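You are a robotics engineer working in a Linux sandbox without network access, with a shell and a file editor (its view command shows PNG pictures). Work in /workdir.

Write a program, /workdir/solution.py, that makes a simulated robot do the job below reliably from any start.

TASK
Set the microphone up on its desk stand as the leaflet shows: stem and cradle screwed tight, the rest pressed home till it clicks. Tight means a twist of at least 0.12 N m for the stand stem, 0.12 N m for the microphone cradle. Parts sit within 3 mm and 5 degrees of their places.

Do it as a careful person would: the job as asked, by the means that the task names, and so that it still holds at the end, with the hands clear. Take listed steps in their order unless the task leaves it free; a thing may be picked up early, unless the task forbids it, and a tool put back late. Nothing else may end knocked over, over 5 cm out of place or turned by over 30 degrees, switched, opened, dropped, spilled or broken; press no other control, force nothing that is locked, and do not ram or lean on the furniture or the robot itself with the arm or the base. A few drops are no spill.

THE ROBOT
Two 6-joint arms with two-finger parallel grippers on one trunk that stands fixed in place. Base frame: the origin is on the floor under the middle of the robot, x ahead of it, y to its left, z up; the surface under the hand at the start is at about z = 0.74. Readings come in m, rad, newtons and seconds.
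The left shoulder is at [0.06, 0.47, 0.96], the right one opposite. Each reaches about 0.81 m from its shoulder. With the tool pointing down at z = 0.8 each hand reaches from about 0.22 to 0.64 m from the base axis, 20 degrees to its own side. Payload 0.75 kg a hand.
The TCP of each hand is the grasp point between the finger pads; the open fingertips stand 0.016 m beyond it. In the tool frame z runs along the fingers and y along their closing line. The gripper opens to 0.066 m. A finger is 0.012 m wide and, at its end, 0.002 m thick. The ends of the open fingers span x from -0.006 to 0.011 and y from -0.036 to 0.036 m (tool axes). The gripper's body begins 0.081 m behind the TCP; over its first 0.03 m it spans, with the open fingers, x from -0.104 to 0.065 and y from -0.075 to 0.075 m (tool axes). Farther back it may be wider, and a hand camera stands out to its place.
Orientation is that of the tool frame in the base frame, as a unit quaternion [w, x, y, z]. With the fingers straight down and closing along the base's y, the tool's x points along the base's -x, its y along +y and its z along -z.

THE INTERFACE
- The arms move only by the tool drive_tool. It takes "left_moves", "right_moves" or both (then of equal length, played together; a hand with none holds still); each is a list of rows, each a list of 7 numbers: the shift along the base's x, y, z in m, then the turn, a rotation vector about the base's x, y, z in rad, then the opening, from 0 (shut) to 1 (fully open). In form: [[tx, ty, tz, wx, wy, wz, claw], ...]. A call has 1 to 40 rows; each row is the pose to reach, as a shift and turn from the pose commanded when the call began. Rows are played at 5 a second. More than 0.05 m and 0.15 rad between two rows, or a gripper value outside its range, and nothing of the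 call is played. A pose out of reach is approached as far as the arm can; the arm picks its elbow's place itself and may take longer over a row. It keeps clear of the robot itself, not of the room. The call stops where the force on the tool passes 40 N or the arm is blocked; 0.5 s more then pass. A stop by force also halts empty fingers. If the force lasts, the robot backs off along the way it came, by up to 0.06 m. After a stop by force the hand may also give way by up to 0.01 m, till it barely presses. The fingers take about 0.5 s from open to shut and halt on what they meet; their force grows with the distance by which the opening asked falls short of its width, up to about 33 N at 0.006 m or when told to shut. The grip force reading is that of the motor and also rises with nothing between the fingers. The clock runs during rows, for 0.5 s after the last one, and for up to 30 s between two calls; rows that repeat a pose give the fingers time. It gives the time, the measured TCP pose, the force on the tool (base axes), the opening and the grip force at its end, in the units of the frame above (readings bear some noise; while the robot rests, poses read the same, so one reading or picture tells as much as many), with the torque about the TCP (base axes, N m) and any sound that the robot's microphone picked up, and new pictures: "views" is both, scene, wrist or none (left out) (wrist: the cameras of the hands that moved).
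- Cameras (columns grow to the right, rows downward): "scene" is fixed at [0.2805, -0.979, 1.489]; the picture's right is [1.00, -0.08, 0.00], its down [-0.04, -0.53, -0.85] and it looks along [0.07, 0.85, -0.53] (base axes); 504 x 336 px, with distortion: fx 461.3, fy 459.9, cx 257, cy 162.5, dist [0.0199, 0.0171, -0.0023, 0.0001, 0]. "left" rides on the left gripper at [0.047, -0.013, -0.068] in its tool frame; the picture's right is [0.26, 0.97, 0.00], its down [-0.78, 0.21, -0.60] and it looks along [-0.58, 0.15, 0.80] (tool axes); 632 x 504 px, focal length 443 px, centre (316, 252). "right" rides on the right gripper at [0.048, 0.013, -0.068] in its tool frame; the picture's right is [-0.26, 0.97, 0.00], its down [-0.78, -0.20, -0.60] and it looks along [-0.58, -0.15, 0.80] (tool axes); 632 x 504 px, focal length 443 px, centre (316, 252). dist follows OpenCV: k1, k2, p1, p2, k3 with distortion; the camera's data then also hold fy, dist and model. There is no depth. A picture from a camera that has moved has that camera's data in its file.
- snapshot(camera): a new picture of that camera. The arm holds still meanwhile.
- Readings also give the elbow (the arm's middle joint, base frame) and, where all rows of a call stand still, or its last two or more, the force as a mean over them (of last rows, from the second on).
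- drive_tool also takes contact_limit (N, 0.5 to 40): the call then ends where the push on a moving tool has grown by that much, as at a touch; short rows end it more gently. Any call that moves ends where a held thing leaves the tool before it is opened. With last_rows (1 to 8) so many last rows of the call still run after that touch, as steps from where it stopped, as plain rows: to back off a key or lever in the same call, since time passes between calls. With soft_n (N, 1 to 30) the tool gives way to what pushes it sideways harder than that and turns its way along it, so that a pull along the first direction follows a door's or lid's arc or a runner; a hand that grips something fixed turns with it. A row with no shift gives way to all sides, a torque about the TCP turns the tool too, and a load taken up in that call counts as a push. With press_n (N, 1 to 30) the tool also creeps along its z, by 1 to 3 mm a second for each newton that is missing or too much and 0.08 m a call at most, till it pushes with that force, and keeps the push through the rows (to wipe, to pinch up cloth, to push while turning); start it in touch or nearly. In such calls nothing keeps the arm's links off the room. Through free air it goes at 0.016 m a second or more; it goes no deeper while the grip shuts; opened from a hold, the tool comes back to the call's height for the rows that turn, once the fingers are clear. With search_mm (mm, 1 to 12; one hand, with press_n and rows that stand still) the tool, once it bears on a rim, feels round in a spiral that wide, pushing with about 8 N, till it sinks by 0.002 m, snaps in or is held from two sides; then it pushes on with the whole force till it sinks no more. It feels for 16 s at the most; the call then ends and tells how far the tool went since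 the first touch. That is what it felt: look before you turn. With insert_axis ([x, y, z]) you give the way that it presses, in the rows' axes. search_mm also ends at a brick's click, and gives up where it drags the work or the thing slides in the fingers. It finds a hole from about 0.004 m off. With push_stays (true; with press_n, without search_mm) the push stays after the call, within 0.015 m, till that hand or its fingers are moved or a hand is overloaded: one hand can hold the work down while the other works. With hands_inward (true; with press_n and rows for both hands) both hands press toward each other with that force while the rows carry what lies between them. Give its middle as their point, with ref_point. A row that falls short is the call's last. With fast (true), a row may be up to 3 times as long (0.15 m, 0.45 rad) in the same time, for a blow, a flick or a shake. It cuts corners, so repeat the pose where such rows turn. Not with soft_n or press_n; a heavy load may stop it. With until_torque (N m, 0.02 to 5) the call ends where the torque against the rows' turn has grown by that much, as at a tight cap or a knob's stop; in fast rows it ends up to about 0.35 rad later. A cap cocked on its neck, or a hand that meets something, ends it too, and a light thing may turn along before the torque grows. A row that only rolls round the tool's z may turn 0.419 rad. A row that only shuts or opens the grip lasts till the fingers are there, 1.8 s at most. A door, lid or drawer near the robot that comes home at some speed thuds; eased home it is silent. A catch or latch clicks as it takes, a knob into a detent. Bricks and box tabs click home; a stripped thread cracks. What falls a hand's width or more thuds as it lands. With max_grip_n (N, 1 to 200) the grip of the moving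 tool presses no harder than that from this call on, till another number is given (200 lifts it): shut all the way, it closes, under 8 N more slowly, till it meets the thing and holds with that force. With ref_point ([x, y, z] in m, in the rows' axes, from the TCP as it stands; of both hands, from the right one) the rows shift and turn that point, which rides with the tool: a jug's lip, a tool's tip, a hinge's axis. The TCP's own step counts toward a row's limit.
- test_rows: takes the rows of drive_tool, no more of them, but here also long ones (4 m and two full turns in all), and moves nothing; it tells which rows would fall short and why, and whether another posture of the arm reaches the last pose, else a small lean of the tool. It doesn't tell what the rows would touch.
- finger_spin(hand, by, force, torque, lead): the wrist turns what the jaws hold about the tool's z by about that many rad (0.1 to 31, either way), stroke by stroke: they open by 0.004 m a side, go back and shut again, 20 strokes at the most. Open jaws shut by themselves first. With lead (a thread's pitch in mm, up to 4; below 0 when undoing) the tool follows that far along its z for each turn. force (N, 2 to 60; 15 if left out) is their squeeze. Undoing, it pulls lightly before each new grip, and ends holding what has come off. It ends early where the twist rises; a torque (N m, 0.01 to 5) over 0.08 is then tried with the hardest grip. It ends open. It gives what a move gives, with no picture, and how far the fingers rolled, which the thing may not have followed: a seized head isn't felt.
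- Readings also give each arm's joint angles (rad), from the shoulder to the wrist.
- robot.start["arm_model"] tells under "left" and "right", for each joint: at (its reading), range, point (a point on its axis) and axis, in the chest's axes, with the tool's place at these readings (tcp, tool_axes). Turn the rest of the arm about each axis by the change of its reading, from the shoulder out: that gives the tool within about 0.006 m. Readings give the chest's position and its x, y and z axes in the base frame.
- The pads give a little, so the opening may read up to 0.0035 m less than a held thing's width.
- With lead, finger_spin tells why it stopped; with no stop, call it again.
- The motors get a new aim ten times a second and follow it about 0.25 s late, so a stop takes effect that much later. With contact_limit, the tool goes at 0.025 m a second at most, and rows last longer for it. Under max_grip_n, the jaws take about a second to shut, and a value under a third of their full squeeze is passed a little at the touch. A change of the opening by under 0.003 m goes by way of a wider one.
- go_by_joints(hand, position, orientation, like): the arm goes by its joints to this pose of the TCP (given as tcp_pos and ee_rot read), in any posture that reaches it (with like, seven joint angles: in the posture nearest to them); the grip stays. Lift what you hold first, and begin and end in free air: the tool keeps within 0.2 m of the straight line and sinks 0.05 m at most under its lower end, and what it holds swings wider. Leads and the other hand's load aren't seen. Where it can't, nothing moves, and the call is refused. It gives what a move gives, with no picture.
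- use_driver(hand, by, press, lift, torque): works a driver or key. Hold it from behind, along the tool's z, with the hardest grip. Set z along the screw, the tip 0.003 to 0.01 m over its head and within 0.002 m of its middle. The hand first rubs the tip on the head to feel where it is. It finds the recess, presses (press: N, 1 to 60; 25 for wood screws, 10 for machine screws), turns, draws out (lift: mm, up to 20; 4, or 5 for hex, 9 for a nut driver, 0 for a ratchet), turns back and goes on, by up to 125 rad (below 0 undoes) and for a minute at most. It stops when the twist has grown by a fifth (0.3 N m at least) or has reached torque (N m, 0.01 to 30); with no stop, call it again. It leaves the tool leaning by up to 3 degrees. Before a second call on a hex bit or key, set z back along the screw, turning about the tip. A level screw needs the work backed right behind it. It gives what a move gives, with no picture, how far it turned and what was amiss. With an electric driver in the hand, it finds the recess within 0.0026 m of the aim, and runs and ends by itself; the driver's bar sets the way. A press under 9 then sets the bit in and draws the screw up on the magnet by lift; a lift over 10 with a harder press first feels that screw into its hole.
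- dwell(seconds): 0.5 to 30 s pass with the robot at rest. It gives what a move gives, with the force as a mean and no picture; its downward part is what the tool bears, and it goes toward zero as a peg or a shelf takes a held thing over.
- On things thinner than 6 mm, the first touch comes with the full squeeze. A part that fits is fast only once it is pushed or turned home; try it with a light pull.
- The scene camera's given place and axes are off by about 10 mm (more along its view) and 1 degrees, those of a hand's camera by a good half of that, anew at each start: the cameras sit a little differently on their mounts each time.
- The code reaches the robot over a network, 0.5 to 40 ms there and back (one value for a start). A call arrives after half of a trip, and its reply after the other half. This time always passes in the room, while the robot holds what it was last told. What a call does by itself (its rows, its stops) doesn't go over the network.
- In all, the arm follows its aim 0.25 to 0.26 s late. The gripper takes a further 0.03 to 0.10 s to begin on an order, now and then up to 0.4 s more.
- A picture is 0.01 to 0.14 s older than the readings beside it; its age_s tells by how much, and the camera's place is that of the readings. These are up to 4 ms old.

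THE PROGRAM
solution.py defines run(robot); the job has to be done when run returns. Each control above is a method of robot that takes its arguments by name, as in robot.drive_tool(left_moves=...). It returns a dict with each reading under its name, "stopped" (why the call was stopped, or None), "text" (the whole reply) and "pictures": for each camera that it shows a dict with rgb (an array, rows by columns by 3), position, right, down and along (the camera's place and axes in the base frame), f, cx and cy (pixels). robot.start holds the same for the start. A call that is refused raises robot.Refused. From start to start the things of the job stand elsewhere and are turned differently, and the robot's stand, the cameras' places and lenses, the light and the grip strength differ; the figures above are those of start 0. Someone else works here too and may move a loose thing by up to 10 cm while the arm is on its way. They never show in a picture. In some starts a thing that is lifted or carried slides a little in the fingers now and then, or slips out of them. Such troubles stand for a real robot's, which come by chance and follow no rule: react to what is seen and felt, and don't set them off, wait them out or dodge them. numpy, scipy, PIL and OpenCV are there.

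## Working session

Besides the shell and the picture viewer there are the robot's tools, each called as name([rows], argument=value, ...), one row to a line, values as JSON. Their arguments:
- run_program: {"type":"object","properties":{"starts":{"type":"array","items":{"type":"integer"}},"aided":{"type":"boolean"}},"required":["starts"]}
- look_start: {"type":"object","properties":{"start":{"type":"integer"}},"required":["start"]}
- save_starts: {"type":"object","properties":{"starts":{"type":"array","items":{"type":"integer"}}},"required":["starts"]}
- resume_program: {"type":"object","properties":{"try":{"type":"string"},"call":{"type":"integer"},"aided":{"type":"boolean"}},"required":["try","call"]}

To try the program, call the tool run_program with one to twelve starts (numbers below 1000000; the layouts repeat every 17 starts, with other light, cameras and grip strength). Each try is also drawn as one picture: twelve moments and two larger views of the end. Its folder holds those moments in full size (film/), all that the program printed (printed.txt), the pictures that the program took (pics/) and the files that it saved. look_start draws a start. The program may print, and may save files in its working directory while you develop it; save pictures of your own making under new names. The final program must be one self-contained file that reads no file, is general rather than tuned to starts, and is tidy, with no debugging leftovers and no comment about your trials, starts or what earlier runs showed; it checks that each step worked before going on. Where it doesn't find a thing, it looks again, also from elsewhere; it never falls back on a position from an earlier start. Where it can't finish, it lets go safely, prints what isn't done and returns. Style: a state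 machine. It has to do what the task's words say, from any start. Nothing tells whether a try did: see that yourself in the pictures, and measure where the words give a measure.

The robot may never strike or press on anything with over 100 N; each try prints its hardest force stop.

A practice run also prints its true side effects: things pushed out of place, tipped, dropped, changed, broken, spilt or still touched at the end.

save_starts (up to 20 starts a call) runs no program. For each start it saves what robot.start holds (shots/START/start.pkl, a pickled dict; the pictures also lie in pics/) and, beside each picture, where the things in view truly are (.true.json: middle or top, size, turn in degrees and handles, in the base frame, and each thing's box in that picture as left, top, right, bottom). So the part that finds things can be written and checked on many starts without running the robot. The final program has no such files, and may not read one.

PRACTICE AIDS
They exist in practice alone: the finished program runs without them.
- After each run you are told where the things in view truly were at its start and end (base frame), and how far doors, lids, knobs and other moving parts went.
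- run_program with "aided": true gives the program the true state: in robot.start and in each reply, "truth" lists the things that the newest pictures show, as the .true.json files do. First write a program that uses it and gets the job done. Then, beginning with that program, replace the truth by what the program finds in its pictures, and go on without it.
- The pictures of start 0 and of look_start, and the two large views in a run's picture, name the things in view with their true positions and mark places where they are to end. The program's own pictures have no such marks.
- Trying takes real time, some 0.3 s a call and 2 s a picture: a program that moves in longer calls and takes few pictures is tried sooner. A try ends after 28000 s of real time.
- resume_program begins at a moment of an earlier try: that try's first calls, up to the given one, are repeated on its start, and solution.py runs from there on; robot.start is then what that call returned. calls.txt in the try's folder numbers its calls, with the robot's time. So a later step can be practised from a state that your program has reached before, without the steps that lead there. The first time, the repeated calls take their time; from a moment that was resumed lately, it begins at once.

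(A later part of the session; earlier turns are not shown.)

```bash
cd /workdir && wc -l src/*.py dev/*.py && cat src/00_head.py src/10_geom.py src/20_arm.py src/30_shapes.py
```

```text
    17 src/00_head.py
   125 src/10_geom.py
    72 src/20_arm.py
   110 src/30_shapes.py
   156 src/40_picture.py
   263 src/50_world.py
   146 src/60_room.py
   170 src/70_hand.py
   104 src/80_job.py
    60 dev/base.py
     1 dev/cals.py
    16 dev/crop.py
    25 dev/e1.py
    43 dev/e2.py
    28 dev/e3.py
    28 dev/e4.py
    10 dev/f1.py
    52 dev/f2.py
    17 dev/harness.py
    14 dev/kin.py
    45 dev/lib.py
    10 dev/look_log.py
    95 dev/mot.py
    16 dev/p1.py
    22 dev/p2.py
    13 dev/p3.py
    15 dev/p4.py
     9 dev/p5.py
    11 dev/p6.py
    10 dev/p7.py
    15 dev/p8.py
    13 dev/p9.py
    44 dev/phys.py
     9 dev/r1.py
     6 dev/t1.py
    17 dev/t2.py
    46 dev/t3.py
     8 dev/t4.py
    21 dev/t5.py
     9 dev/t6.py
    34 dev/t7.py
    16 dev/t8.py
    46 dev/t9.py
    12 dev/u1.py
     9 dev/u2.py
    23 dev/v1.py
    17 dev/v2.py
    13 dev/v3.py
   208 dev/vis.py
    15 dev/w1.py
  2284 total
"""Sets the microphone up on its desk stand: stem, cradle, body, grille and pop shield, in that order.

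The hand cameras find the parts by their outlines. The same pictures correct the arms' readings, and
every grasp and every joint is preceded by a close look. A state machine (class Job) runs the steps,
checks each one and goes back a step when a check fails.
"""
import copy
from dataclasses import dataclass, field

import cv2
import numpy as np
from scipy import ndimage
from scipy.sparse import csgraph

TABLE = 0.74
MM = 0.001
X, Y, Z = np.eye(3)
# ---------------------------------------------------------------- geometry

def rot(vector):
    return cv2.Rodrigues(np.array(vector, float))[0]


def unrot(matrix):
    return cv2.Rodrigues(np.ascontiguousarray(matrix))[0].ravel()


def from_quaternion(q):
    w, v = q[0], np.array(q[1:], float)
    size = np.linalg.norm(v)
    return rot(v / max(size, 1e-12) * 2 * np.arctan2(size, w))


def spin(axis, angle):
    """Rotations about one coordinate axis, for any array of angles."""
    angle = np.asarray(angle, float)
    i, j = (axis + 1) % 3, (axis + 2) % 3
    R = np.zeros(angle.shape + (3, 3))
    R[..., axis, axis] = 1
    R[..., i, i] = R[..., j, j] = np.cos(angle)
    R[..., j, i] = np.sin(angle)
    R[..., i, j] = -R[..., j, i]
    return R


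def pose(p=(0, 0, 0), R=np.eye(3)):
    p = np.asarray(p, float)
    T = np.zeros(np.broadcast_shapes(p.shape[:-1], R.shape[:-2]) + (4, 4))
    T[..., :3, :3], T[..., :3, 3], T[..., 3, 3] = R, p, 1
    return T


def inverse(T):
    back = np.swapaxes(T[..., :3, :3], -1, -2)
    return pose(-(back @ T[..., :3, 3:])[..., 0], back)


def shifted(T, shift):
    return pose(T[..., :3, 3] + shift, T[..., :3, :3])


def twist(x):
    return pose(x[:3], rot(x[3:]))


def untwist(T):
    return np.r_[T[:3, 3], unrot(T[:3, :3])]


def adjoint(T):
    A = np.zeros((6, 6))
    A[:3, :3] = A[3:, 3:] = T[:3, :3]
    A[:3, 3:] = np.cross(T[:3, 3], T[:3, :3].T).T
    return A


def apply(T, points):
    return points @ np.swapaxes(T[..., :3, :3], -1, -2) + T[..., None, :3, 3]


def unit(v):
    return v / (np.linalg.norm(v, axis=-1, keepdims=True) + 1e-12)


def wrap(angle, period=2 * np.pi):
    return (angle + period / 2) % period - period / 2


def yaw_of(T):
    return np.arctan2(T[1, 0], T[0, 0])


def lean_of(T):
    return np.arccos(np.clip(T[..., 2, 2], -1, 1))


def pointing(heading, tilt, roll=0.0):
    """The tool's axes when it points down, leans by tilt toward heading and is rolled about its z."""
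    return spin(2, heading) @ spin(1, -np.asarray(tilt)) @ np.diag([-1.0, 1.0, -1.0]) @ spin(2, roll)


def grid(*axes):
    return np.stack(np.meshgrid(*axes, indexing="ij"), -1).reshape(-1, len(axes))


class Solids:
    """A set of boxes and cylinders (round about their own z)."""

    def __init__(self, frames=(), halves=(), rounds=()):
        self.frames = np.array(frames, float).reshape(-1, 4, 4)
        self.halves = np.array(halves, float).reshape(-1, 3)
        self.rounds = np.array(rounds, bool)
        self.back = inverse(self.frames)

    def __add__(self, other):
        return Solids([*self.frames, *other.frames], [*self.halves, *other.halves],
                      [*self.rounds, *other.rounds])

    def placed(self, T):
        return Solids(T @ self.frames, self.halves, self.rounds)

    def distance(self, points):
        if not len(self.frames):
            return np.ones(len(points))
        p = np.abs(apply(self.back.astype(np.float32), points.astype(np.float32)))
        p[self.rounds, :, 0] = np.hypot(p[self.rounds, :, 0], p[self.rounds, :, 1])
        p[self.rounds, :, 1] = 0
        p -= self.halves[:, None].astype(np.float32)
        return (np.linalg.norm(np.maximum(p, 0), axis=2) + np.minimum(p.max(2), 0)).min(0)

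    def hides(self, eye, points):
        """Whether the line of sight to each point passes through a solid."""
        start = apply(self.back, eye[None])
        ray = apply(self.back, points) - start + 1e-12
        half = self.halves[:, None] - 0.35 * MM
        ends = (-half - start) / ray, (half - start) / ray
        enter, leave = np.minimum(*ends).max(2), np.maximum(*ends).min(2)
        a, b = (ray[..., :2] ** 2).sum(2), (ray[..., :2] * start[..., :2]).sum(2)
        root = np.sqrt(np.maximum(b * b - a * ((start[..., :2] ** 2).sum(2) - half[..., 0] ** 2), 0))
        enter = np.where(self.rounds[:, None], np.maximum(enter, (-b - root) / a), enter)
        leave = np.where(self.rounds[:, None], np.minimum(leave, (-b + root) / a), leave)
        return ((enter < leave) & (enter < 1) & (leave > 0)).any(0)
# ---------------------------------------------------------------- the arm and its gripper

SHOULDER = {"left": np.array([0.06, 0.47, 0.96]), "right": np.array([0.06, -0.47, 0.96])}
JOINT_SIGN = {"left": np.array([-1, 1, 1, -1, 1, -1]), "right": np.ones(6)}
JOINT_AXIS = (2, 1, 1, 2, 1, 2)
LINKS = np.array([[0, 0, 0], [0.05955, 0, 0.3], [0, 0, 0.2], [0, 0, 0.1], [0, 0, 0.1047], [0, 0, 0.095]])
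JOINT_LOW = np.array([-2.9, -1.7, 0.36, -2.0, -1.7, -2.93])
JOINT_HIGH = np.array([2.9, 1.18, 2.9, 2.0, 2.1, 2.93])
FULL_OPENING = 0.066


def chain(side, q):
    """The tool's pose and the joints' points and axes, for any array of joint angles."""
    R, p = np.eye(3), np.broadcast_to(SHOULDER[side], q.shape[:-1] + (3,))
    points, axes = [], []
    for j, axis in enumerate(JOINT_AXIS):
        R = R @ spin(axis, q[..., j])
        points.append(p)
        axes.append(R[..., axis])
        p = p + R @ LINKS[j]
    return pose(p, R), np.stack(points, -2), np.stack(axes, -2)


def jacobian(side, q):
    T, points, axes = chain(side, q)
    return np.hstack([np.cross(axes, T[:3, 3] - points), axes]).T


def solve_joints(side, T, near=np.zeros(6)):
    """Joint angles for tool poses (nan out of reach), with the wrist flipped as it is nearer to near."""
    wrist = T[..., :3, 3] - LINKS[4:, 2].sum() * T[..., :3, 2] - SHOULDER[side]
    upper, fore = np.linalg.norm(LINKS[1]), LINKS[2:4, 2].sum()
    kink = np.arctan2(LINKS[1, 0], LINKS[1, 2])
    cosine = ((wrist ** 2).sum(-1) - upper ** 2 - fore ** 2) / (2 * upper * fore)
    bend = np.where(np.abs(cosine) <= 1, np.arccos(np.clip(cosine, -1, 1)), np.nan)
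    q1 = np.arctan2(wrist[..., 1], wrist[..., 0])
    q2 = (np.arctan2(np.hypot(wrist[..., 0], wrist[..., 1]), wrist[..., 2]) - kink
          - np.arctan2(fore * np.sin(bend), upper + fore * np.cos(bend)))
    q3 = bend + kink
    M = np.swapaxes(spin(2, q1) @ spin(1, q2 + q3), -1, -2) @ T[..., :3, :3]
    q4, q5, q6 = np.arctan2(M[..., 1, 2], M[..., 0, 2]), lean_of(M), np.arctan2(M[..., 2, 1], -M[..., 2, 0])
    one = np.stack([q1, q2, q3, q4, q5, q6], -1)
    other = np.stack([q1, q2, q3, wrap(q4 + np.pi), -q5, wrap(q6 + np.pi)], -1)
    first = np.abs(one - near)[..., 3:5].sum(-1) <= np.abs(other - near)[..., 3:5].sum(-1)
    return np.where(first[..., None], one, other)


def within_range(q):
    return ((q > JOINT_LOW) & (q < JOINT_HIGH)).all(-1)


def finger_corners(width, sign, root=-0.04):
    """One finger as a wedge in the tool's axes: four corners at its tip, four at z = root."""
    tip = np.array([[-1.1, -0.3, 15], [8.8, -0.3, 15], [8.8, 1.5, 15], [-1.1, 1.5, 15]]) * MM
    wide = np.array([[-20.7, 5.1, -40], [19.8, 5.1, -40], [19.8, 25.3, -40], [-20.7, 25.3, -40]]) * MM
    corners = np.vstack([tip, tip + (wide - tip) * (0.015 - root) / 0.055])
    return (corners + Y * width / 2) * [1, sign, 1]


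def fingers_hide(width, eye, points):
    """Whether a finger lies between the eye and each point (tool axes)."""
    hidden = np.zeros(len(points), bool)
    for sign in (-1, 1):
        corners = finger_corners(width, sign, -0.062)
        a, b, c = corners[[[0, 4, 0, 1, 2, 3], [1, 5, 1, 2, 3, 0], [2, 6, 4, 5, 6, 7]]]
        normal = unit(np.cross(b - a, c - a))
        normal *= np.sign(((a - corners.mean(0)) * normal).sum(1))[:, None]
        slope = (points - eye) @ normal.T + 1e-12
        t = (((a - eye) * normal).sum(1) + 0.6 * MM) / slope
        enter, leave = np.where(slope < 0, t, -9).max(1), np.where(slope > 0, t, 9).min(1)
        hidden |= (enter < leave) & (enter < 1) & (leave > 0)
    return hidden
# ---------------------------------------------------------------- the parts (sizes in mm, z up from the foot)

STEP, DARK_LINE, RED_LINE = 0, 1, 2


def along_line(a, b, spacing):
    count = max(2, int(np.linalg.norm(b - a) / spacing))
    return a + (np.arange(count)[:, None] + 0.5) / count * (b - a), np.tile(unit(b - a), (count, 1))


class Shape:
    """A part's solids, and the edges that it shows in a picture."""

    def __init__(self, spacing=2.5, silhouette=False):
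        self.spacing, self.silhouette = spacing * MM, silhouette
        self.solids = Solids()
        self.edges, self.sides, self.cap, self.hoop = [], [], None, None

    def ring(self, r, z, kind=STEP):
        angle = np.linspace(0, 2 * np.pi, max(12, int(2 * np.pi * r * MM / self.spacing)), endpoint=False)
        axes = spin(2, angle)
        self.edges.append(((axes[..., 0] * r + Z * z) * MM, axes[..., 1], kind))
        return self

    def line(self, a, b):
        self.edges.append((*along_line(np.array(a) * MM, np.array(b) * MM, self.spacing), STEP))
        return self

    def cylinder(self, r, low, high, rims=(True, True)):
        self.solids += Solids([pose(Z * (low + high) / 2 * MM)], np.array([r, r, (high - low) / 2]) * MM, [True])
        self.sides.append((r * MM, low * MM, high * MM))
        for z, shown in zip((low, high), rims):
            if shown:
                self.ring(r, z)
        return self

    def box(self, low, high):
        low, high = np.array(low), np.array(high)
        self.solids += Solids([pose((low + high) / 2 * MM)], (high - low) / 2 * MM, [False])
        for corner in grid(*zip(low, high)):
            for axis in np.flatnonzero(corner == low):
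                self.line(corner, corner + np.eye(3)[axis] * (high - low))
        return self

    def dome(self, r, low, high):
        self.cap = np.array([r, r, high - low]) * MM, Z * low * MM
        for angle in (0.45, 0.8, 1.2):
            half = np.array([r * np.cos(angle)] * 2 + [(high - low) * np.sin(angle) / 2]) * MM
            self.solids += Solids([pose(Z * (low * MM + half[2]))], half, [True])
        return self

    def disc(self, r, tube, z):
        """An upright disc that faces along x, with a round rim."""
        self.hoop = (r - tube) * MM, tube * MM, Z * z * MM
        self.solids += Solids([pose(Z * z * MM, spin(1, np.pi / 2))], np.array([r - 1, r - 1, tube / 2]) * MM, [True])
        return self

    def outline(self, eye):
        """Points on the edges that the eye can see, with their directions and kinds."""
        edges = list(self.edges)
        for r, low, high in self.sides:
            for sign in (-1, 1):
                angle = np.arctan2(eye[1], eye[0]) + sign * np.arccos(min(1, r / np.hypot(*eye[:2])))
                foot = r * np.array([np.cos(angle), np.sin(angle), 0])
                edges.append((*along_line(foot + Z * low, foot + Z * high, self.spacing), STEP))
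        if self.cap:
            size, middle = self.cap
            far = np.linalg.norm((eye - middle) / size)
            toward = (eye - middle) / size / far
            across = unit(np.cross(Z, toward))
            over = np.cross(toward, across)
            angle = np.linspace(0.15, np.pi - 0.15, 20)[:, None]
            rim = toward / far + np.sqrt(max(0, 1 - far ** -2)) * (across * np.cos(angle) + over * np.sin(angle))
            edges.append((rim * size + middle, unit((over * np.cos(angle) - across * np.sin(angle)) * size), STEP))
        if self.hoop:
            r, tube, middle = self.hoop
            axes = spin(0, np.linspace(0, 2 * np.pi, 60, endpoint=False))
            core, tangent = axes[..., 1] * r + middle, axes[..., 2]
            out = unit(np.cross(tangent, core - eye))
            edges.append((core + out * tube * np.sign((out * axes[..., 1]).sum(1))[:, None], tangent, STEP))
        points, tangents, kinds = zip(*edges)
        points, tangents, kinds = np.vstack(points), np.vstack(tangents), np.repeat(kinds, [len(p) for p in points])
        seen = ~self.solids.hides(eye, 2 * points - eye if self.silhouette else points)
        return points[seen], tangents[seen], kinds[seen]


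def base_shape():
    shape = Shape(3.5).cylinder(55, 0, 12.4).cylinder(5, 20.1, 29.3).box((49.5, -10.7, 0), (70.9, 10.7, 35.1))
    hole = [(56.6, -5.4, 35.1), (63.6, -5.4, 35.1), (63.6, 5.4, 35.1), (56.6, 5.4, 35.1)]
    for i in range(4):
        shape.line(hole[i - 1], hole[i])
    return shape


SHAPES = {
    "disc": Shape(3.5, silhouette=True).cylinder(55, 0, 12.4),
    "base": base_shape(),
    "stem": (Shape(2).cylinder(14.15, 0, 15.4).cylinder(8.9, 15.4, 69.3).cylinder(4.6, 69.3, 78, (False, False))
             .cylinder(4, 78, 81, (False, True))),
    "cradle": (Shape().cylinder(12, 0, 17.8, (True, False)).cylinder(21.9, 17.8, 45.8).ring(14.85, 45.8)
               .ring(22.4, 27.3, RED_LINE).ring(22.4, 38.3, RED_LINE)),
    "body": (Shape().cylinder(14.9, 0, 84.7).cylinder(11.8, 84.7, 94.8, (False, True))
             .cylinder(2.7, 94.8, 106.7, (False, False)).cylinder(7.85, 106.7, 117.5, (True, False))
             .ring(5.85, 118.75).ring(15.1, 39.65, DARK_LINE).ring(15.1, 73.7, DARK_LINE)),
    "grille": Shape().cylinder(18, 0, 41, (True, False)).ring(18, 11.6).dome(18, 41, 52.1),
    "holder": Shape().box((-23.8, -23.8, 0), (23.8, 23.8, 23.8)),
    "rod": Shape().cylinder(8.5, 25, 63, (False, False)).cylinder(3.25, 63, 167, (False, False)),
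    "shield": (Shape(3).box((-7.35, -7.7, 24.7), (7.35, 7.7, 62.8)).cylinder(3.25, 62.8, 167.4, (False, False))
               .disc(41.7, 3.1, 209.1)),
}
```

```bash
cd /workdir && cat src/40_picture.py src/50_world.py
```

```text
# ---------------------------------------------------------------- one picture

def camera_pose(shot):
    u, _, v = np.linalg.svd(np.column_stack([shot["right"], shot["down"], shot["along"]]))
    return pose(shot["position"], u @ v)


def blur(image, sigma):
    return cv2.GaussianBlur(image, (0, 0), sigma)


def round_kernel(radius):
    return cv2.getStructuringElement(cv2.MORPH_ELLIPSE, (2 * radius + 1,) * 2)


def direction_bin(normals):
    return np.round(np.arctan2(normals[:, 1], normals[:, 0]) * 8 / np.pi).astype(int) % 8


class View:
    """A hand camera's picture, the readings that go with it and what was measured in it."""

    def __init__(self, side, shot, q, width):
        self.side, self.q, self.width = side, q, width
        self.rgb = np.asarray(shot["rgb"])
        self.size = np.array(self.rgb.shape[1::-1])
        self.focal, self.centre = shot["f"], np.array([shot["cx"], shot["cy"]]) - 0.5
        self.on_tool = inverse(chain(side, q)[0]) @ camera_pose(shot)
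        self.sightings, self.block, self.maps = {}, None, {}
        self.open_pixels = np.ones(self.rgb.shape[:2], bool)

    def project(self, points):
        return self.focal * points[..., :2] / np.maximum(points[..., 2:], 0.003) + self.centre

    def lookup(self, image, pixels, layer=None):
        """The image's values at the pixels, and which of them are in the picture and off the fingers."""
        whole = np.clip(pixels + 0.5, 0, self.size - 1).astype(np.int32)
        column, row = whole[..., 0], whole[..., 1]
        shown = ((whole > 0) & (whole < self.size - 1)).all(-1) & self.open_pixels[row, column]
        return image[row, column] if layer is None else image[layer, row, column], shown

    def mask_fingers(self, camera_on_tool):
        mask = np.zeros(self.rgb.shape[:2], np.uint8)
        for sign in (-1, 1):
            corners = apply(inverse(camera_on_tool), finger_corners(self.width, sign, -0.055))
            cv2.fillConvexPoly(mask, cv2.convexHull(self.project(corners).astype(np.int32)), 1)
        self.open_pixels = cv2.dilate(mask, round_kernel(5)) == 0

    def wood(self):
        """Which pixels have the colour of the table's top."""
        if "wood" not in self.maps:
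            red, green, blue = cv2.split(np.log(blur(self.rgb.astype(np.float32), 1.2) + 4))
            warmth, tint, light = red - blue, green - (red + blue) / 2, (red + green + blue) / 3
            likely = (warmth > 0.35) & (warmth < 0.95) & (np.abs(tint - 0.1) < 0.08) & (light > 4.2)
            usual = [np.median(x[likely]) if likely.any() else 9 for x in (warmth, tint, light)]
            self.maps["wood"] = ((np.abs(warmth - usual[0]) < 0.22) & (np.abs(tint - usual[1]) < 0.05)
                                 & (light > usual[2] - 0.75))
        return self.maps["wood"]

    def edge_maps(self, reach):
        """For eight directions, how much more edge lies within reach of a pixel than is usual round it."""
        if reach not in self.maps:
            image = blur(self.rgb.astype(np.float32), 1.0)
            gx, gy = cv2.Sobel(image, -1, 1, 0) / 4, cv2.Sobel(image, -1, 0, 1) / 4
            a, b = blur((gx * gx - gy * gy).mean(2), 1.0), blur((2 * gx * gy).mean(2), 1.0)
            size = np.hypot(a, b) + 1e-6
            contrast = np.maximum(np.sqrt(size) - 2, 0) / (image.mean(2) + 30)
            strength = contrast / (contrast + 0.08)
            maps = []
            for angle in np.arange(8, dtype=np.float32) * np.pi / 4:
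                edge = strength * np.maximum(0, (a * np.cos(angle) + b * np.sin(angle)) / size) ** 3
                edge = blur(cv2.dilate(edge, round_kernel(reach - 1)), reach / 2)
                maps.append((100 * (edge - 0.7 * cv2.blur(edge, (41, 41)))).astype(np.int8))
            self.maps[reach] = np.array(maps)
        return self.maps[reach]

    def find_edges(self, pixels, normals, kinds, reach):
        """How far along its normal each expected edge lies, in pixels, and how clear it is (0 to 1)."""
        if "smooth" not in self.maps:
            self.maps["smooth"] = blur(self.rgb.astype(np.float32), 0.7)
        steps = np.arange(-reach - 2, reach + 3)
        across = pixels[:, None] + steps[:, None] * normals[:, None]
        sideways = normals[:, None, ::-1] * [-1.5, 1.5]
        profile = sum(cv2.remap(self.maps["smooth"], (across + k * sideways).astype(np.float32), None,
                                cv2.INTER_LINEAR, borderMode=cv2.BORDER_REPLICATE) for k in (-1, 0, 1)) / 3
        light = profile.mean(2)
        signal = np.choose(kinds[:, None], [
            np.linalg.norm(profile[:, 3:-1] - profile[:, 1:-3], axis=2) / 1.73,
            np.minimum(light[:, 4:], light[:, :-4]) - light[:, 2:-2],
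            cv2.GaussianBlur(profile[..., 0] - profile[..., 1], (7, 1), 1.5)[:, 2:-2] / 2])
        contrast = np.maximum(signal, 0) / (light[:, 2:-2] + 30)
        before, here, after = signal[:, :-2], signal[:, 1:-1], signal[:, 2:]
        clear = ((here >= before) & (here > after) & (here > 2.5)) * (contrast / (contrast + 0.08))[:, 1:-1]
        steps = steps[3:-3]
        best = np.arange(len(pixels)), (clear * np.exp(-(steps / reach) ** 2)).argmax(1)
        curve = np.minimum(before[best] - 2 * here[best] + after[best], -1e-6)
        return steps[best[1]] + np.clip((before[best] - after[best]) / (2 * curve), -0.5, 0.5), clear[best]

    def edge_pixels(self, T, points, tangents):
        """Where a shape's edge points show when it stands at T before the camera, and their normals."""
        near = apply(T, points)
        pixels = self.project(near)
        along = self.project(apply(T, points + tangents * MM)) - pixels
        usable = (near[:, 2] > 0.025) & (np.linalg.norm(along, axis=1) * near[:, 2] / self.focal > 0.25 * MM)
        return pixels, unit(along)[:, ::-1] * [-1, 1], usable

    def finger_outline(self, camera_on_tool):
        """The fingers' outline as points and directions in the tool's axes."""
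        edges = []
        for sign in (-1, 1):
            corners = finger_corners(self.width, sign, -0.034)
            pixels = self.project(apply(inverse(camera_on_tool), corners)).astype(np.float32)
            hull = cv2.convexHull(pixels, returnPoints=False).ravel()
            edges += [along_line(corners[a], corners[b], 1.2 * MM)
                      for a, b in zip(hull, np.roll(hull, 1)) if min(a, b) < 4]
        points, tangents = (np.vstack(x) for x in zip(*edges))
        return points, tangents, np.full(len(points), STEP)

    def measure(self, T, points, tangents, kinds, reach, loose):
        """Fits edge points of a shape that is expected at T before the camera.

        Returns a Sighting, or None if too little is in the picture. loose is how far off the pose may be.
        """
        pixels, normals, usable = self.edge_pixels(T, points, tangents)
        usable &= ((pixels > 4) & (pixels < self.size - 5)).all(1)
        if usable.sum() < 12:
            return None
        points, pixels, normals = points[usable], pixels[usable], normals[usable]
        offset, clear = self.find_edges(pixels, normals, kinds[usable], reach)
        near = apply(T, points)
        slope = np.c_[normals, -(normals * near[:, :2]).sum(1) / near[:, 2]] * self.focal / near[:, 2:]
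        slope = slope @ T[:3, :3]
        J = np.c_[slope, np.cross(points, slope)]
        change = np.zeros(6)
        for scale in np.array([0.6, 0.4, 0.3, 0.25, 0.25]) * max(reach, 4):
            weight = clear / (1 + ((offset - J @ change) / scale) ** 2) ** 2
            H, b = J.T @ (J * weight[:, None]) * 0.5, J.T @ (weight * offset) * 0.5
            change = np.linalg.solve(H + np.diag(loose ** -2.0), b)
        damping = np.linalg.inv(np.eye(6) + H * SHAPE_ERROR ** 2)
        return Sighting(T, damping @ H, damping @ b, change, weight.mean(), len(points))


SHAPE_ERROR = np.array([0.15 * MM] * 3 + [0.003] * 3)


@dataclass
class Sighting:
    """What one picture says about a pose before the camera: the cost d'Hd - 2b'd of T @ twist(d)."""
    T: np.ndarray
    H: np.ndarray
    b: np.ndarray
    best: np.ndarray
    quality: float
    count: int
    misfit: float = 0.0
    offset: np.ndarray = field(default_factory=pose)
# ---------------------------------------------------------------- what is known of the arms and the things

ARM_ERROR = np.r_[4 * MM, 4 * MM, 4 * MM, 0.006, 0.006, 0.01,
                  np.radians([0.8, 0.6, 0.7, 2.5, 1.6, 2.5]),
                  5 * MM, 5 * MM, 7 * MM, 0.008, 0.008, 0.008]
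ARM_INDEX = {"left": np.arange(18), "right": np.arange(18, 36)}
VIEW_ERROR = np.array([0.25 * MM] * 3 + [0.0006] * 3)
SEEN = 0.3


def doubt(across, up=0.1 * MM, lean=0.001, yaw=0.001):
    """How far off a pose may be, along and about its own axes."""
    return np.array([across, across, up, lean, lean, yaw])


@dataclass(eq=False)
class Spot:
    """A pose that a thing kept for a while: in the room, or in the hand on one side."""
    guess: np.ndarray
    index: np.ndarray
    side: str = None


class World:
    """A joint estimate of both arms' errors (stand, joint zeros, camera mount) and of the things' poses."""

    def __init__(self):
        self.x, self.spread = np.zeros(36), np.tile(ARM_ERROR, 2)
        self.views, self.things, self.mounts = [], {}, {}

    def stand(self, side):
        return pose(SHOULDER[side]) @ twist(self.x[ARM_INDEX[side][:6]]) @ pose(-SHOULDER[side])

    def zeros(self, side):
        return self.x[ARM_INDEX[side][6:12]]

    def tool(self, side, q):
        return self.stand(side) @ chain(side, q + self.zeros(side))[0]

    def joints(self, side, T, near=np.zeros(6)):
        return solve_joints(side, inverse(self.stand(side)) @ T, near) - self.zeros(side)

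    def mount(self, side):
        return self.mounts[side] @ twist(self.x[ARM_INDEX[side][12:]])

    def camera(self, view):
        return self.tool(view.side, view.q) @ view.on_tool @ twist(self.x[ARM_INDEX[view.side][12:]])

    def put(self, name, T, spread, side=None):
        """Gives a thing a new spot. What is fixed to it goes along."""
        spot = Spot(T, len(self.x) + np.arange(6), side)
        self.x, self.spread = np.r_[self.x, np.zeros(6)], np.r_[self.spread, spread]
        if name in ("base", "holder") and name in self.things:
            old = self.things[name][0]
            self.things.update({n: (spot, offset) for n, (s, offset) in self.things.items() if s is old})
        self.things[name] = spot, pose()

    def fix(self, name, to, offset):
        self.things[name] = self.things[to][0], offset

    def spot_pose(self, spot):
        return spot.guess @ twist(self.x[spot.index])

    def where(self, name):
        """A thing's pose in the room, or in the tool's axes while it is held."""
        spot, offset = self.things[name]
        return self.spot_pose(spot) @ offset

    def held_by(self, name):
        return self.things[name][0].side

    def solids(self, without=()):
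        standing = [name for name in self.things if name not in without and not self.held_by(name)]
        return sum((SHAPES[name].solids.placed(self.where(name)) for name in standing), Solids())

    def add(self, view):
        self.mounts.setdefault(view.side, view.on_tool)
        view.mask_fingers(self.mount(view.side))
        self.views.append(view)
        return view

    def linearise(self, view, tolerance):
        """A view's share of the normal equations, with the view's own small pose error taken out."""
        side = view.side
        camera, mount, stand = self.camera(view), self.mount(side), self.stand(side)
        _, points, axes = chain(side, view.q + self.zeros(side))
        moves = np.hstack([adjoint(pose(SHOULDER[side])),
                           adjoint(stand) @ np.hstack([np.cross(points, axes), axes]).T, adjoint(camera)])
        spots = list({spot: 0 for spot, _ in view.sightings if spot})
        index = np.concatenate([ARM_INDEX[side]] + [spot.index for spot in spots])
        H = np.diag(np.r_[np.zeros(len(index)), VIEW_ERROR ** -2])
        g = np.zeros(len(H))
        for (spot, _), seen in view.sightings.items():
            J = np.zeros((6, len(H)))
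            T = self.spot_pose(spot) @ seen.offset if spot else pose()
            if spot and not spot.side:
                J[:, :18] = -adjoint(inverse(T)) @ moves
                J[:, -6:] = J[:, 12:18]
                T = inverse(camera) @ T
            else:
                T = inverse(mount) @ T
                J[:, 12:18] = -adjoint(inverse(T))
            if spot:
                first = 18 + 6 * spots.index(spot)
                J[:, first:first + 6] = adjoint(inverse(seen.offset))
            d = untwist(inverse(seen.T) @ T)
            seen.misfit = (d - seen.best) @ seen.H @ (d - seen.best)
            weight = 1 / (1 + seen.misfit / tolerance)
            H += weight * J.T @ seen.H @ J
            g += weight * J.T @ (seen.b - seen.H @ d)
        share = H[:-6, -6:] @ np.linalg.inv(H[-6:, -6:])
        return index, H[:-6, :-6] - share @ H[-6:, :-6], g[:-6] - share @ g[-6:], self.x[index]

    def solve(self, tolerance=60.0):
        H, g = np.diag(self.spread ** -2), -self.x / self.spread ** 2
        for view in self.views:
            if not view.block or np.abs(self.x[view.block[0]] - view.block[3]).max() > 0.001:
                view.block = self.linearise(view, tolerance)
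            index, block, pull, at = view.block
            H[np.ix_(index, index)] += block
            g[index] += pull - block @ (self.x[index] - at)
        self.x = self.x + np.linalg.solve(H, g)

    def before_camera(self, view, name):
        frame = self.mount(view.side) if self.held_by(name) else self.camera(view)
        return inverse(frame) @ self.where(name)

    def sight(self, view, name, T, reach, loose, shape=None):
        """Measures the edges of a thing that is expected at T before the camera, where nothing hides them."""
        shape = shape or SHAPES[name]
        eye, mount = inverse(T)[:3, 3], self.mount(view.side)
        points, tangents, kinds = shape.outline(eye)
        hidden = fingers_hide(view.width, mount[:3, 3], apply(mount @ T, points))
        others = self.solids([name]).placed(inverse(self.camera(view)))
        for other in self.things:
            if other != name and self.held_by(other) == view.side:
                others += SHAPES[other].solids.placed(self.before_camera(view, other))
        hidden |= others.hides(np.zeros(3), apply(T, points))
        return view.measure(T, points[~hidden], tangents[~hidden], kinds[~hidden], reach, loose)

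    def follow(self, view, name, T, reaches, loose, shape=None):
        """Pulls a pose before the camera on to the edges in one picture. Returns the last Sighting or None."""
        seen = None
        for reach in reaches:
            seen = self.sight(view, name, T, reach, loose, shape)
            if not seen:
                break
            T = T @ twist(seen.best)
        return seen

    def observe(self, views, reaches=(5, 4, 3)):
        """Fits all things to the views and updates the estimate."""
        for reach in reaches:
            for view in views:
                view.sightings, view.block = {}, None
                for name, (spot, offset) in self.things.items():
                    if spot.side in (None, view.side):
                        T = self.before_camera(view, name)
                        pixel = np.linalg.norm(T[:3, 3]) / view.focal
                        seen = self.sight(view, name, T, reach, doubt(reach * pixel, reach * pixel, 0.02, 0.05))
                        if seen and seen.quality > SEEN * 0.7:
                            seen.offset = offset
                            view.sightings[spot, name] = seen
            self.solve()

    def quality(self, view, name):
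        """How well a thing's edges show in a view just where it is believed to be (None if out of sight)."""
        seen = self.sight(view, name, self.before_camera(view, name), 3, doubt(0.03 * MM, 0.03 * MM, 3e-4, 3e-4))
        return seen.quality if seen and seen.count >= 25 else None

    def fit_mount(self, views):
        """Finds where a camera sits from the fingers, which stay put in its pictures while all else moves."""
        stack = np.array([view.rgb for view in views])
        light = stack.max((0, 3))
        dark = cv2.morphologyEx(np.uint8(light < 0.55 * np.percentile(light, 75)), cv2.MORPH_OPEN, round_kernel(3))
        plain = np.full_like(stack[0], 200)
        for contour in sorted(cv2.findContours(dark, cv2.RETR_EXTERNAL, cv2.CHAIN_APPROX_SIMPLE)[0],
                              key=cv2.contourArea)[-2:]:
            cv2.fillConvexPoly(plain, cv2.convexHull(contour), (30, 30, 30))
        still = self.add(copy.copy(views[-1]))
        for image, reaches in ((plain, (70, 50, 30, 20, 10, 6)), (stack.mean(0), (4, 3))):
            still.rgb, still.maps = image, {}
            for reach in reaches:
                mount = self.mount(still.side)
                seen = still.measure(inverse(mount), *still.finger_outline(mount), reach, ARM_ERROR[12:] * 2)
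                still.sightings, still.block = {(None, "fingers"): seen}, None
                self.solve(np.inf)
        for view in views:
            view.mask_fingers(self.mount(view.side))
        return seen.quality > SEEN

    def spot_disc(self, view):
        """Looks for the base as a dark disc on the wood, which works while the camera's pose is still rough."""
        step, corner = 0.004, np.array([0.15, -0.5, TABLE + 0.006])
        cells = corner + step * grid(np.arange(150), np.arange(250), [0])
        back = inverse(self.camera(view))
        pixels = view.project(apply(back, cells))
        wood, shown = view.lookup(view.wood(), pixels)
        red = view.lookup(view.rgb[..., 0], pixels)[0]
        dark = ~wood & (red < 0.75 * np.median(red[wood & shown]) if (wood & shown).any() else False)
        wood, dark, shown = (np.float32(x & shown).reshape(150, 250) for x in (wood, dark, shown))
        radius = np.hypot(*np.mgrid[-20:21, -20:21]) * step
        best, found = 0.6, None
        for scale in (0.86, 0.93, 1.0, 1.07, 1.15):
            score = 1.0
            for image, inner, outer in ((dark, 0.035, 0.055), (wood, 0.061, 0.07)):
                kernel = np.float32((radius > inner * scale) & (radius < outer * scale))
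                share = [cv2.filter2D(x, -1, kernel / kernel.sum(), borderType=cv2.BORDER_CONSTANT)
                         for x in (image, shown)]
                score = score * share[0] / np.maximum(share[1], 0.7)
            if score.max() > best:
                best, found = score.max(), back @ pose(cells[score.argmax()] - 0.006 * scale * Z)
                found[:3, 3] /= scale
        if found is None:
            return None
        seen = self.follow(view, "base", found, (10, 8, 6, 4, 3, 3), doubt(0.01, 0.01, 0.03), SHAPES["disc"])
        return seen if seen and seen.quality > 0.5 and seen.count > 50 else None

    def anchor(self, views):
        """A first correction of the arms from the base's disc alone. Returns the views that agree on it."""
        discs = {view: seen for view in views if (seen := self.spot_disc(view))}
        if len(discs) < 4:
            return []
        middle = np.median([(self.camera(view) @ seen.T)[:3, 3] for view, seen in discs.items()], 0)
        self.put("base", pose([*middle[:2], TABLE]), doubt(0.05))
        for view, seen in discs.items():
            view.sightings = {(self.things["base"][0], "base"): seen}
        for tolerance in (1e4, 3e3, 1e3, 300, 100, 30, 30):
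            for view in discs:
                view.block = None
            self.solve(tolerance)
        return [view for view, seen in discs.items() if seen.misfit < 150]

    def scan(self, shape, views, stance, cells, reach):
        """For a shape in a stance at each of the cells, how well the views show its edges."""
        total, count = np.zeros(len(cells)), np.zeros(len(cells))
        tiles = np.round((cells[:, :2] - cells[:, :2].mean(0)) / 0.06) @ [1000, 1]
        for view in views:
            camera = self.camera(view)
            for tile in np.unique(tiles):
                inside = np.flatnonzero(tiles == tile)
                middle = cells[inside].mean(0)
                T = inverse(camera) @ shifted(stance, middle)
                if (np.abs(view.project(T[:3, 3]) - view.centre) > view.size * 0.8).any():
                    continue
                points, tangents, _ = shape.outline(inverse(T)[:3, 3])
                _, normals, usable = view.edge_pixels(T, points, tangents)
                keep = np.flatnonzero(usable)
                keep = keep[np.linspace(0, len(keep) - 1, min(len(keep), 70)).astype(int)]
                near = np.float32(apply(T, points[keep])) + np.float32((cells[inside] - middle) @ camera[:3, :3])[:, None]
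                edge, shown = view.lookup(view.edge_maps(reach), view.project(near), direction_bin(normals[keep]))
                total[inside] += (edge * shown).sum(1) / max(len(keep), 1) / 100
                count[inside] += shown.sum(1) / max(len(keep), 1)
        return total / (count + 0.15 * len(views))

    def search(self, shape, views, stances, middle, span, step=0.003, reach=3, apart=()):
        """The best pose of a shape within span of the middle, off the things named apart, and its score."""
        cells = middle * [1, 1, 0] + grid(*(np.arange(-s, s + 1e-6, step) for s in span), [TABLE])
        taken = self.solids([name for name in self.things if name not in apart])
        cells = cells[taken.distance(cells + 0.01 * Z) > 0.008]
        scores = np.array([self.scan(shape, views, stance, cells, reach) for stance in stances])
        i, j = np.unravel_index(scores.argmax(), scores.shape)
        return shifted(stances[i], cells[j]), scores[i, j]
```

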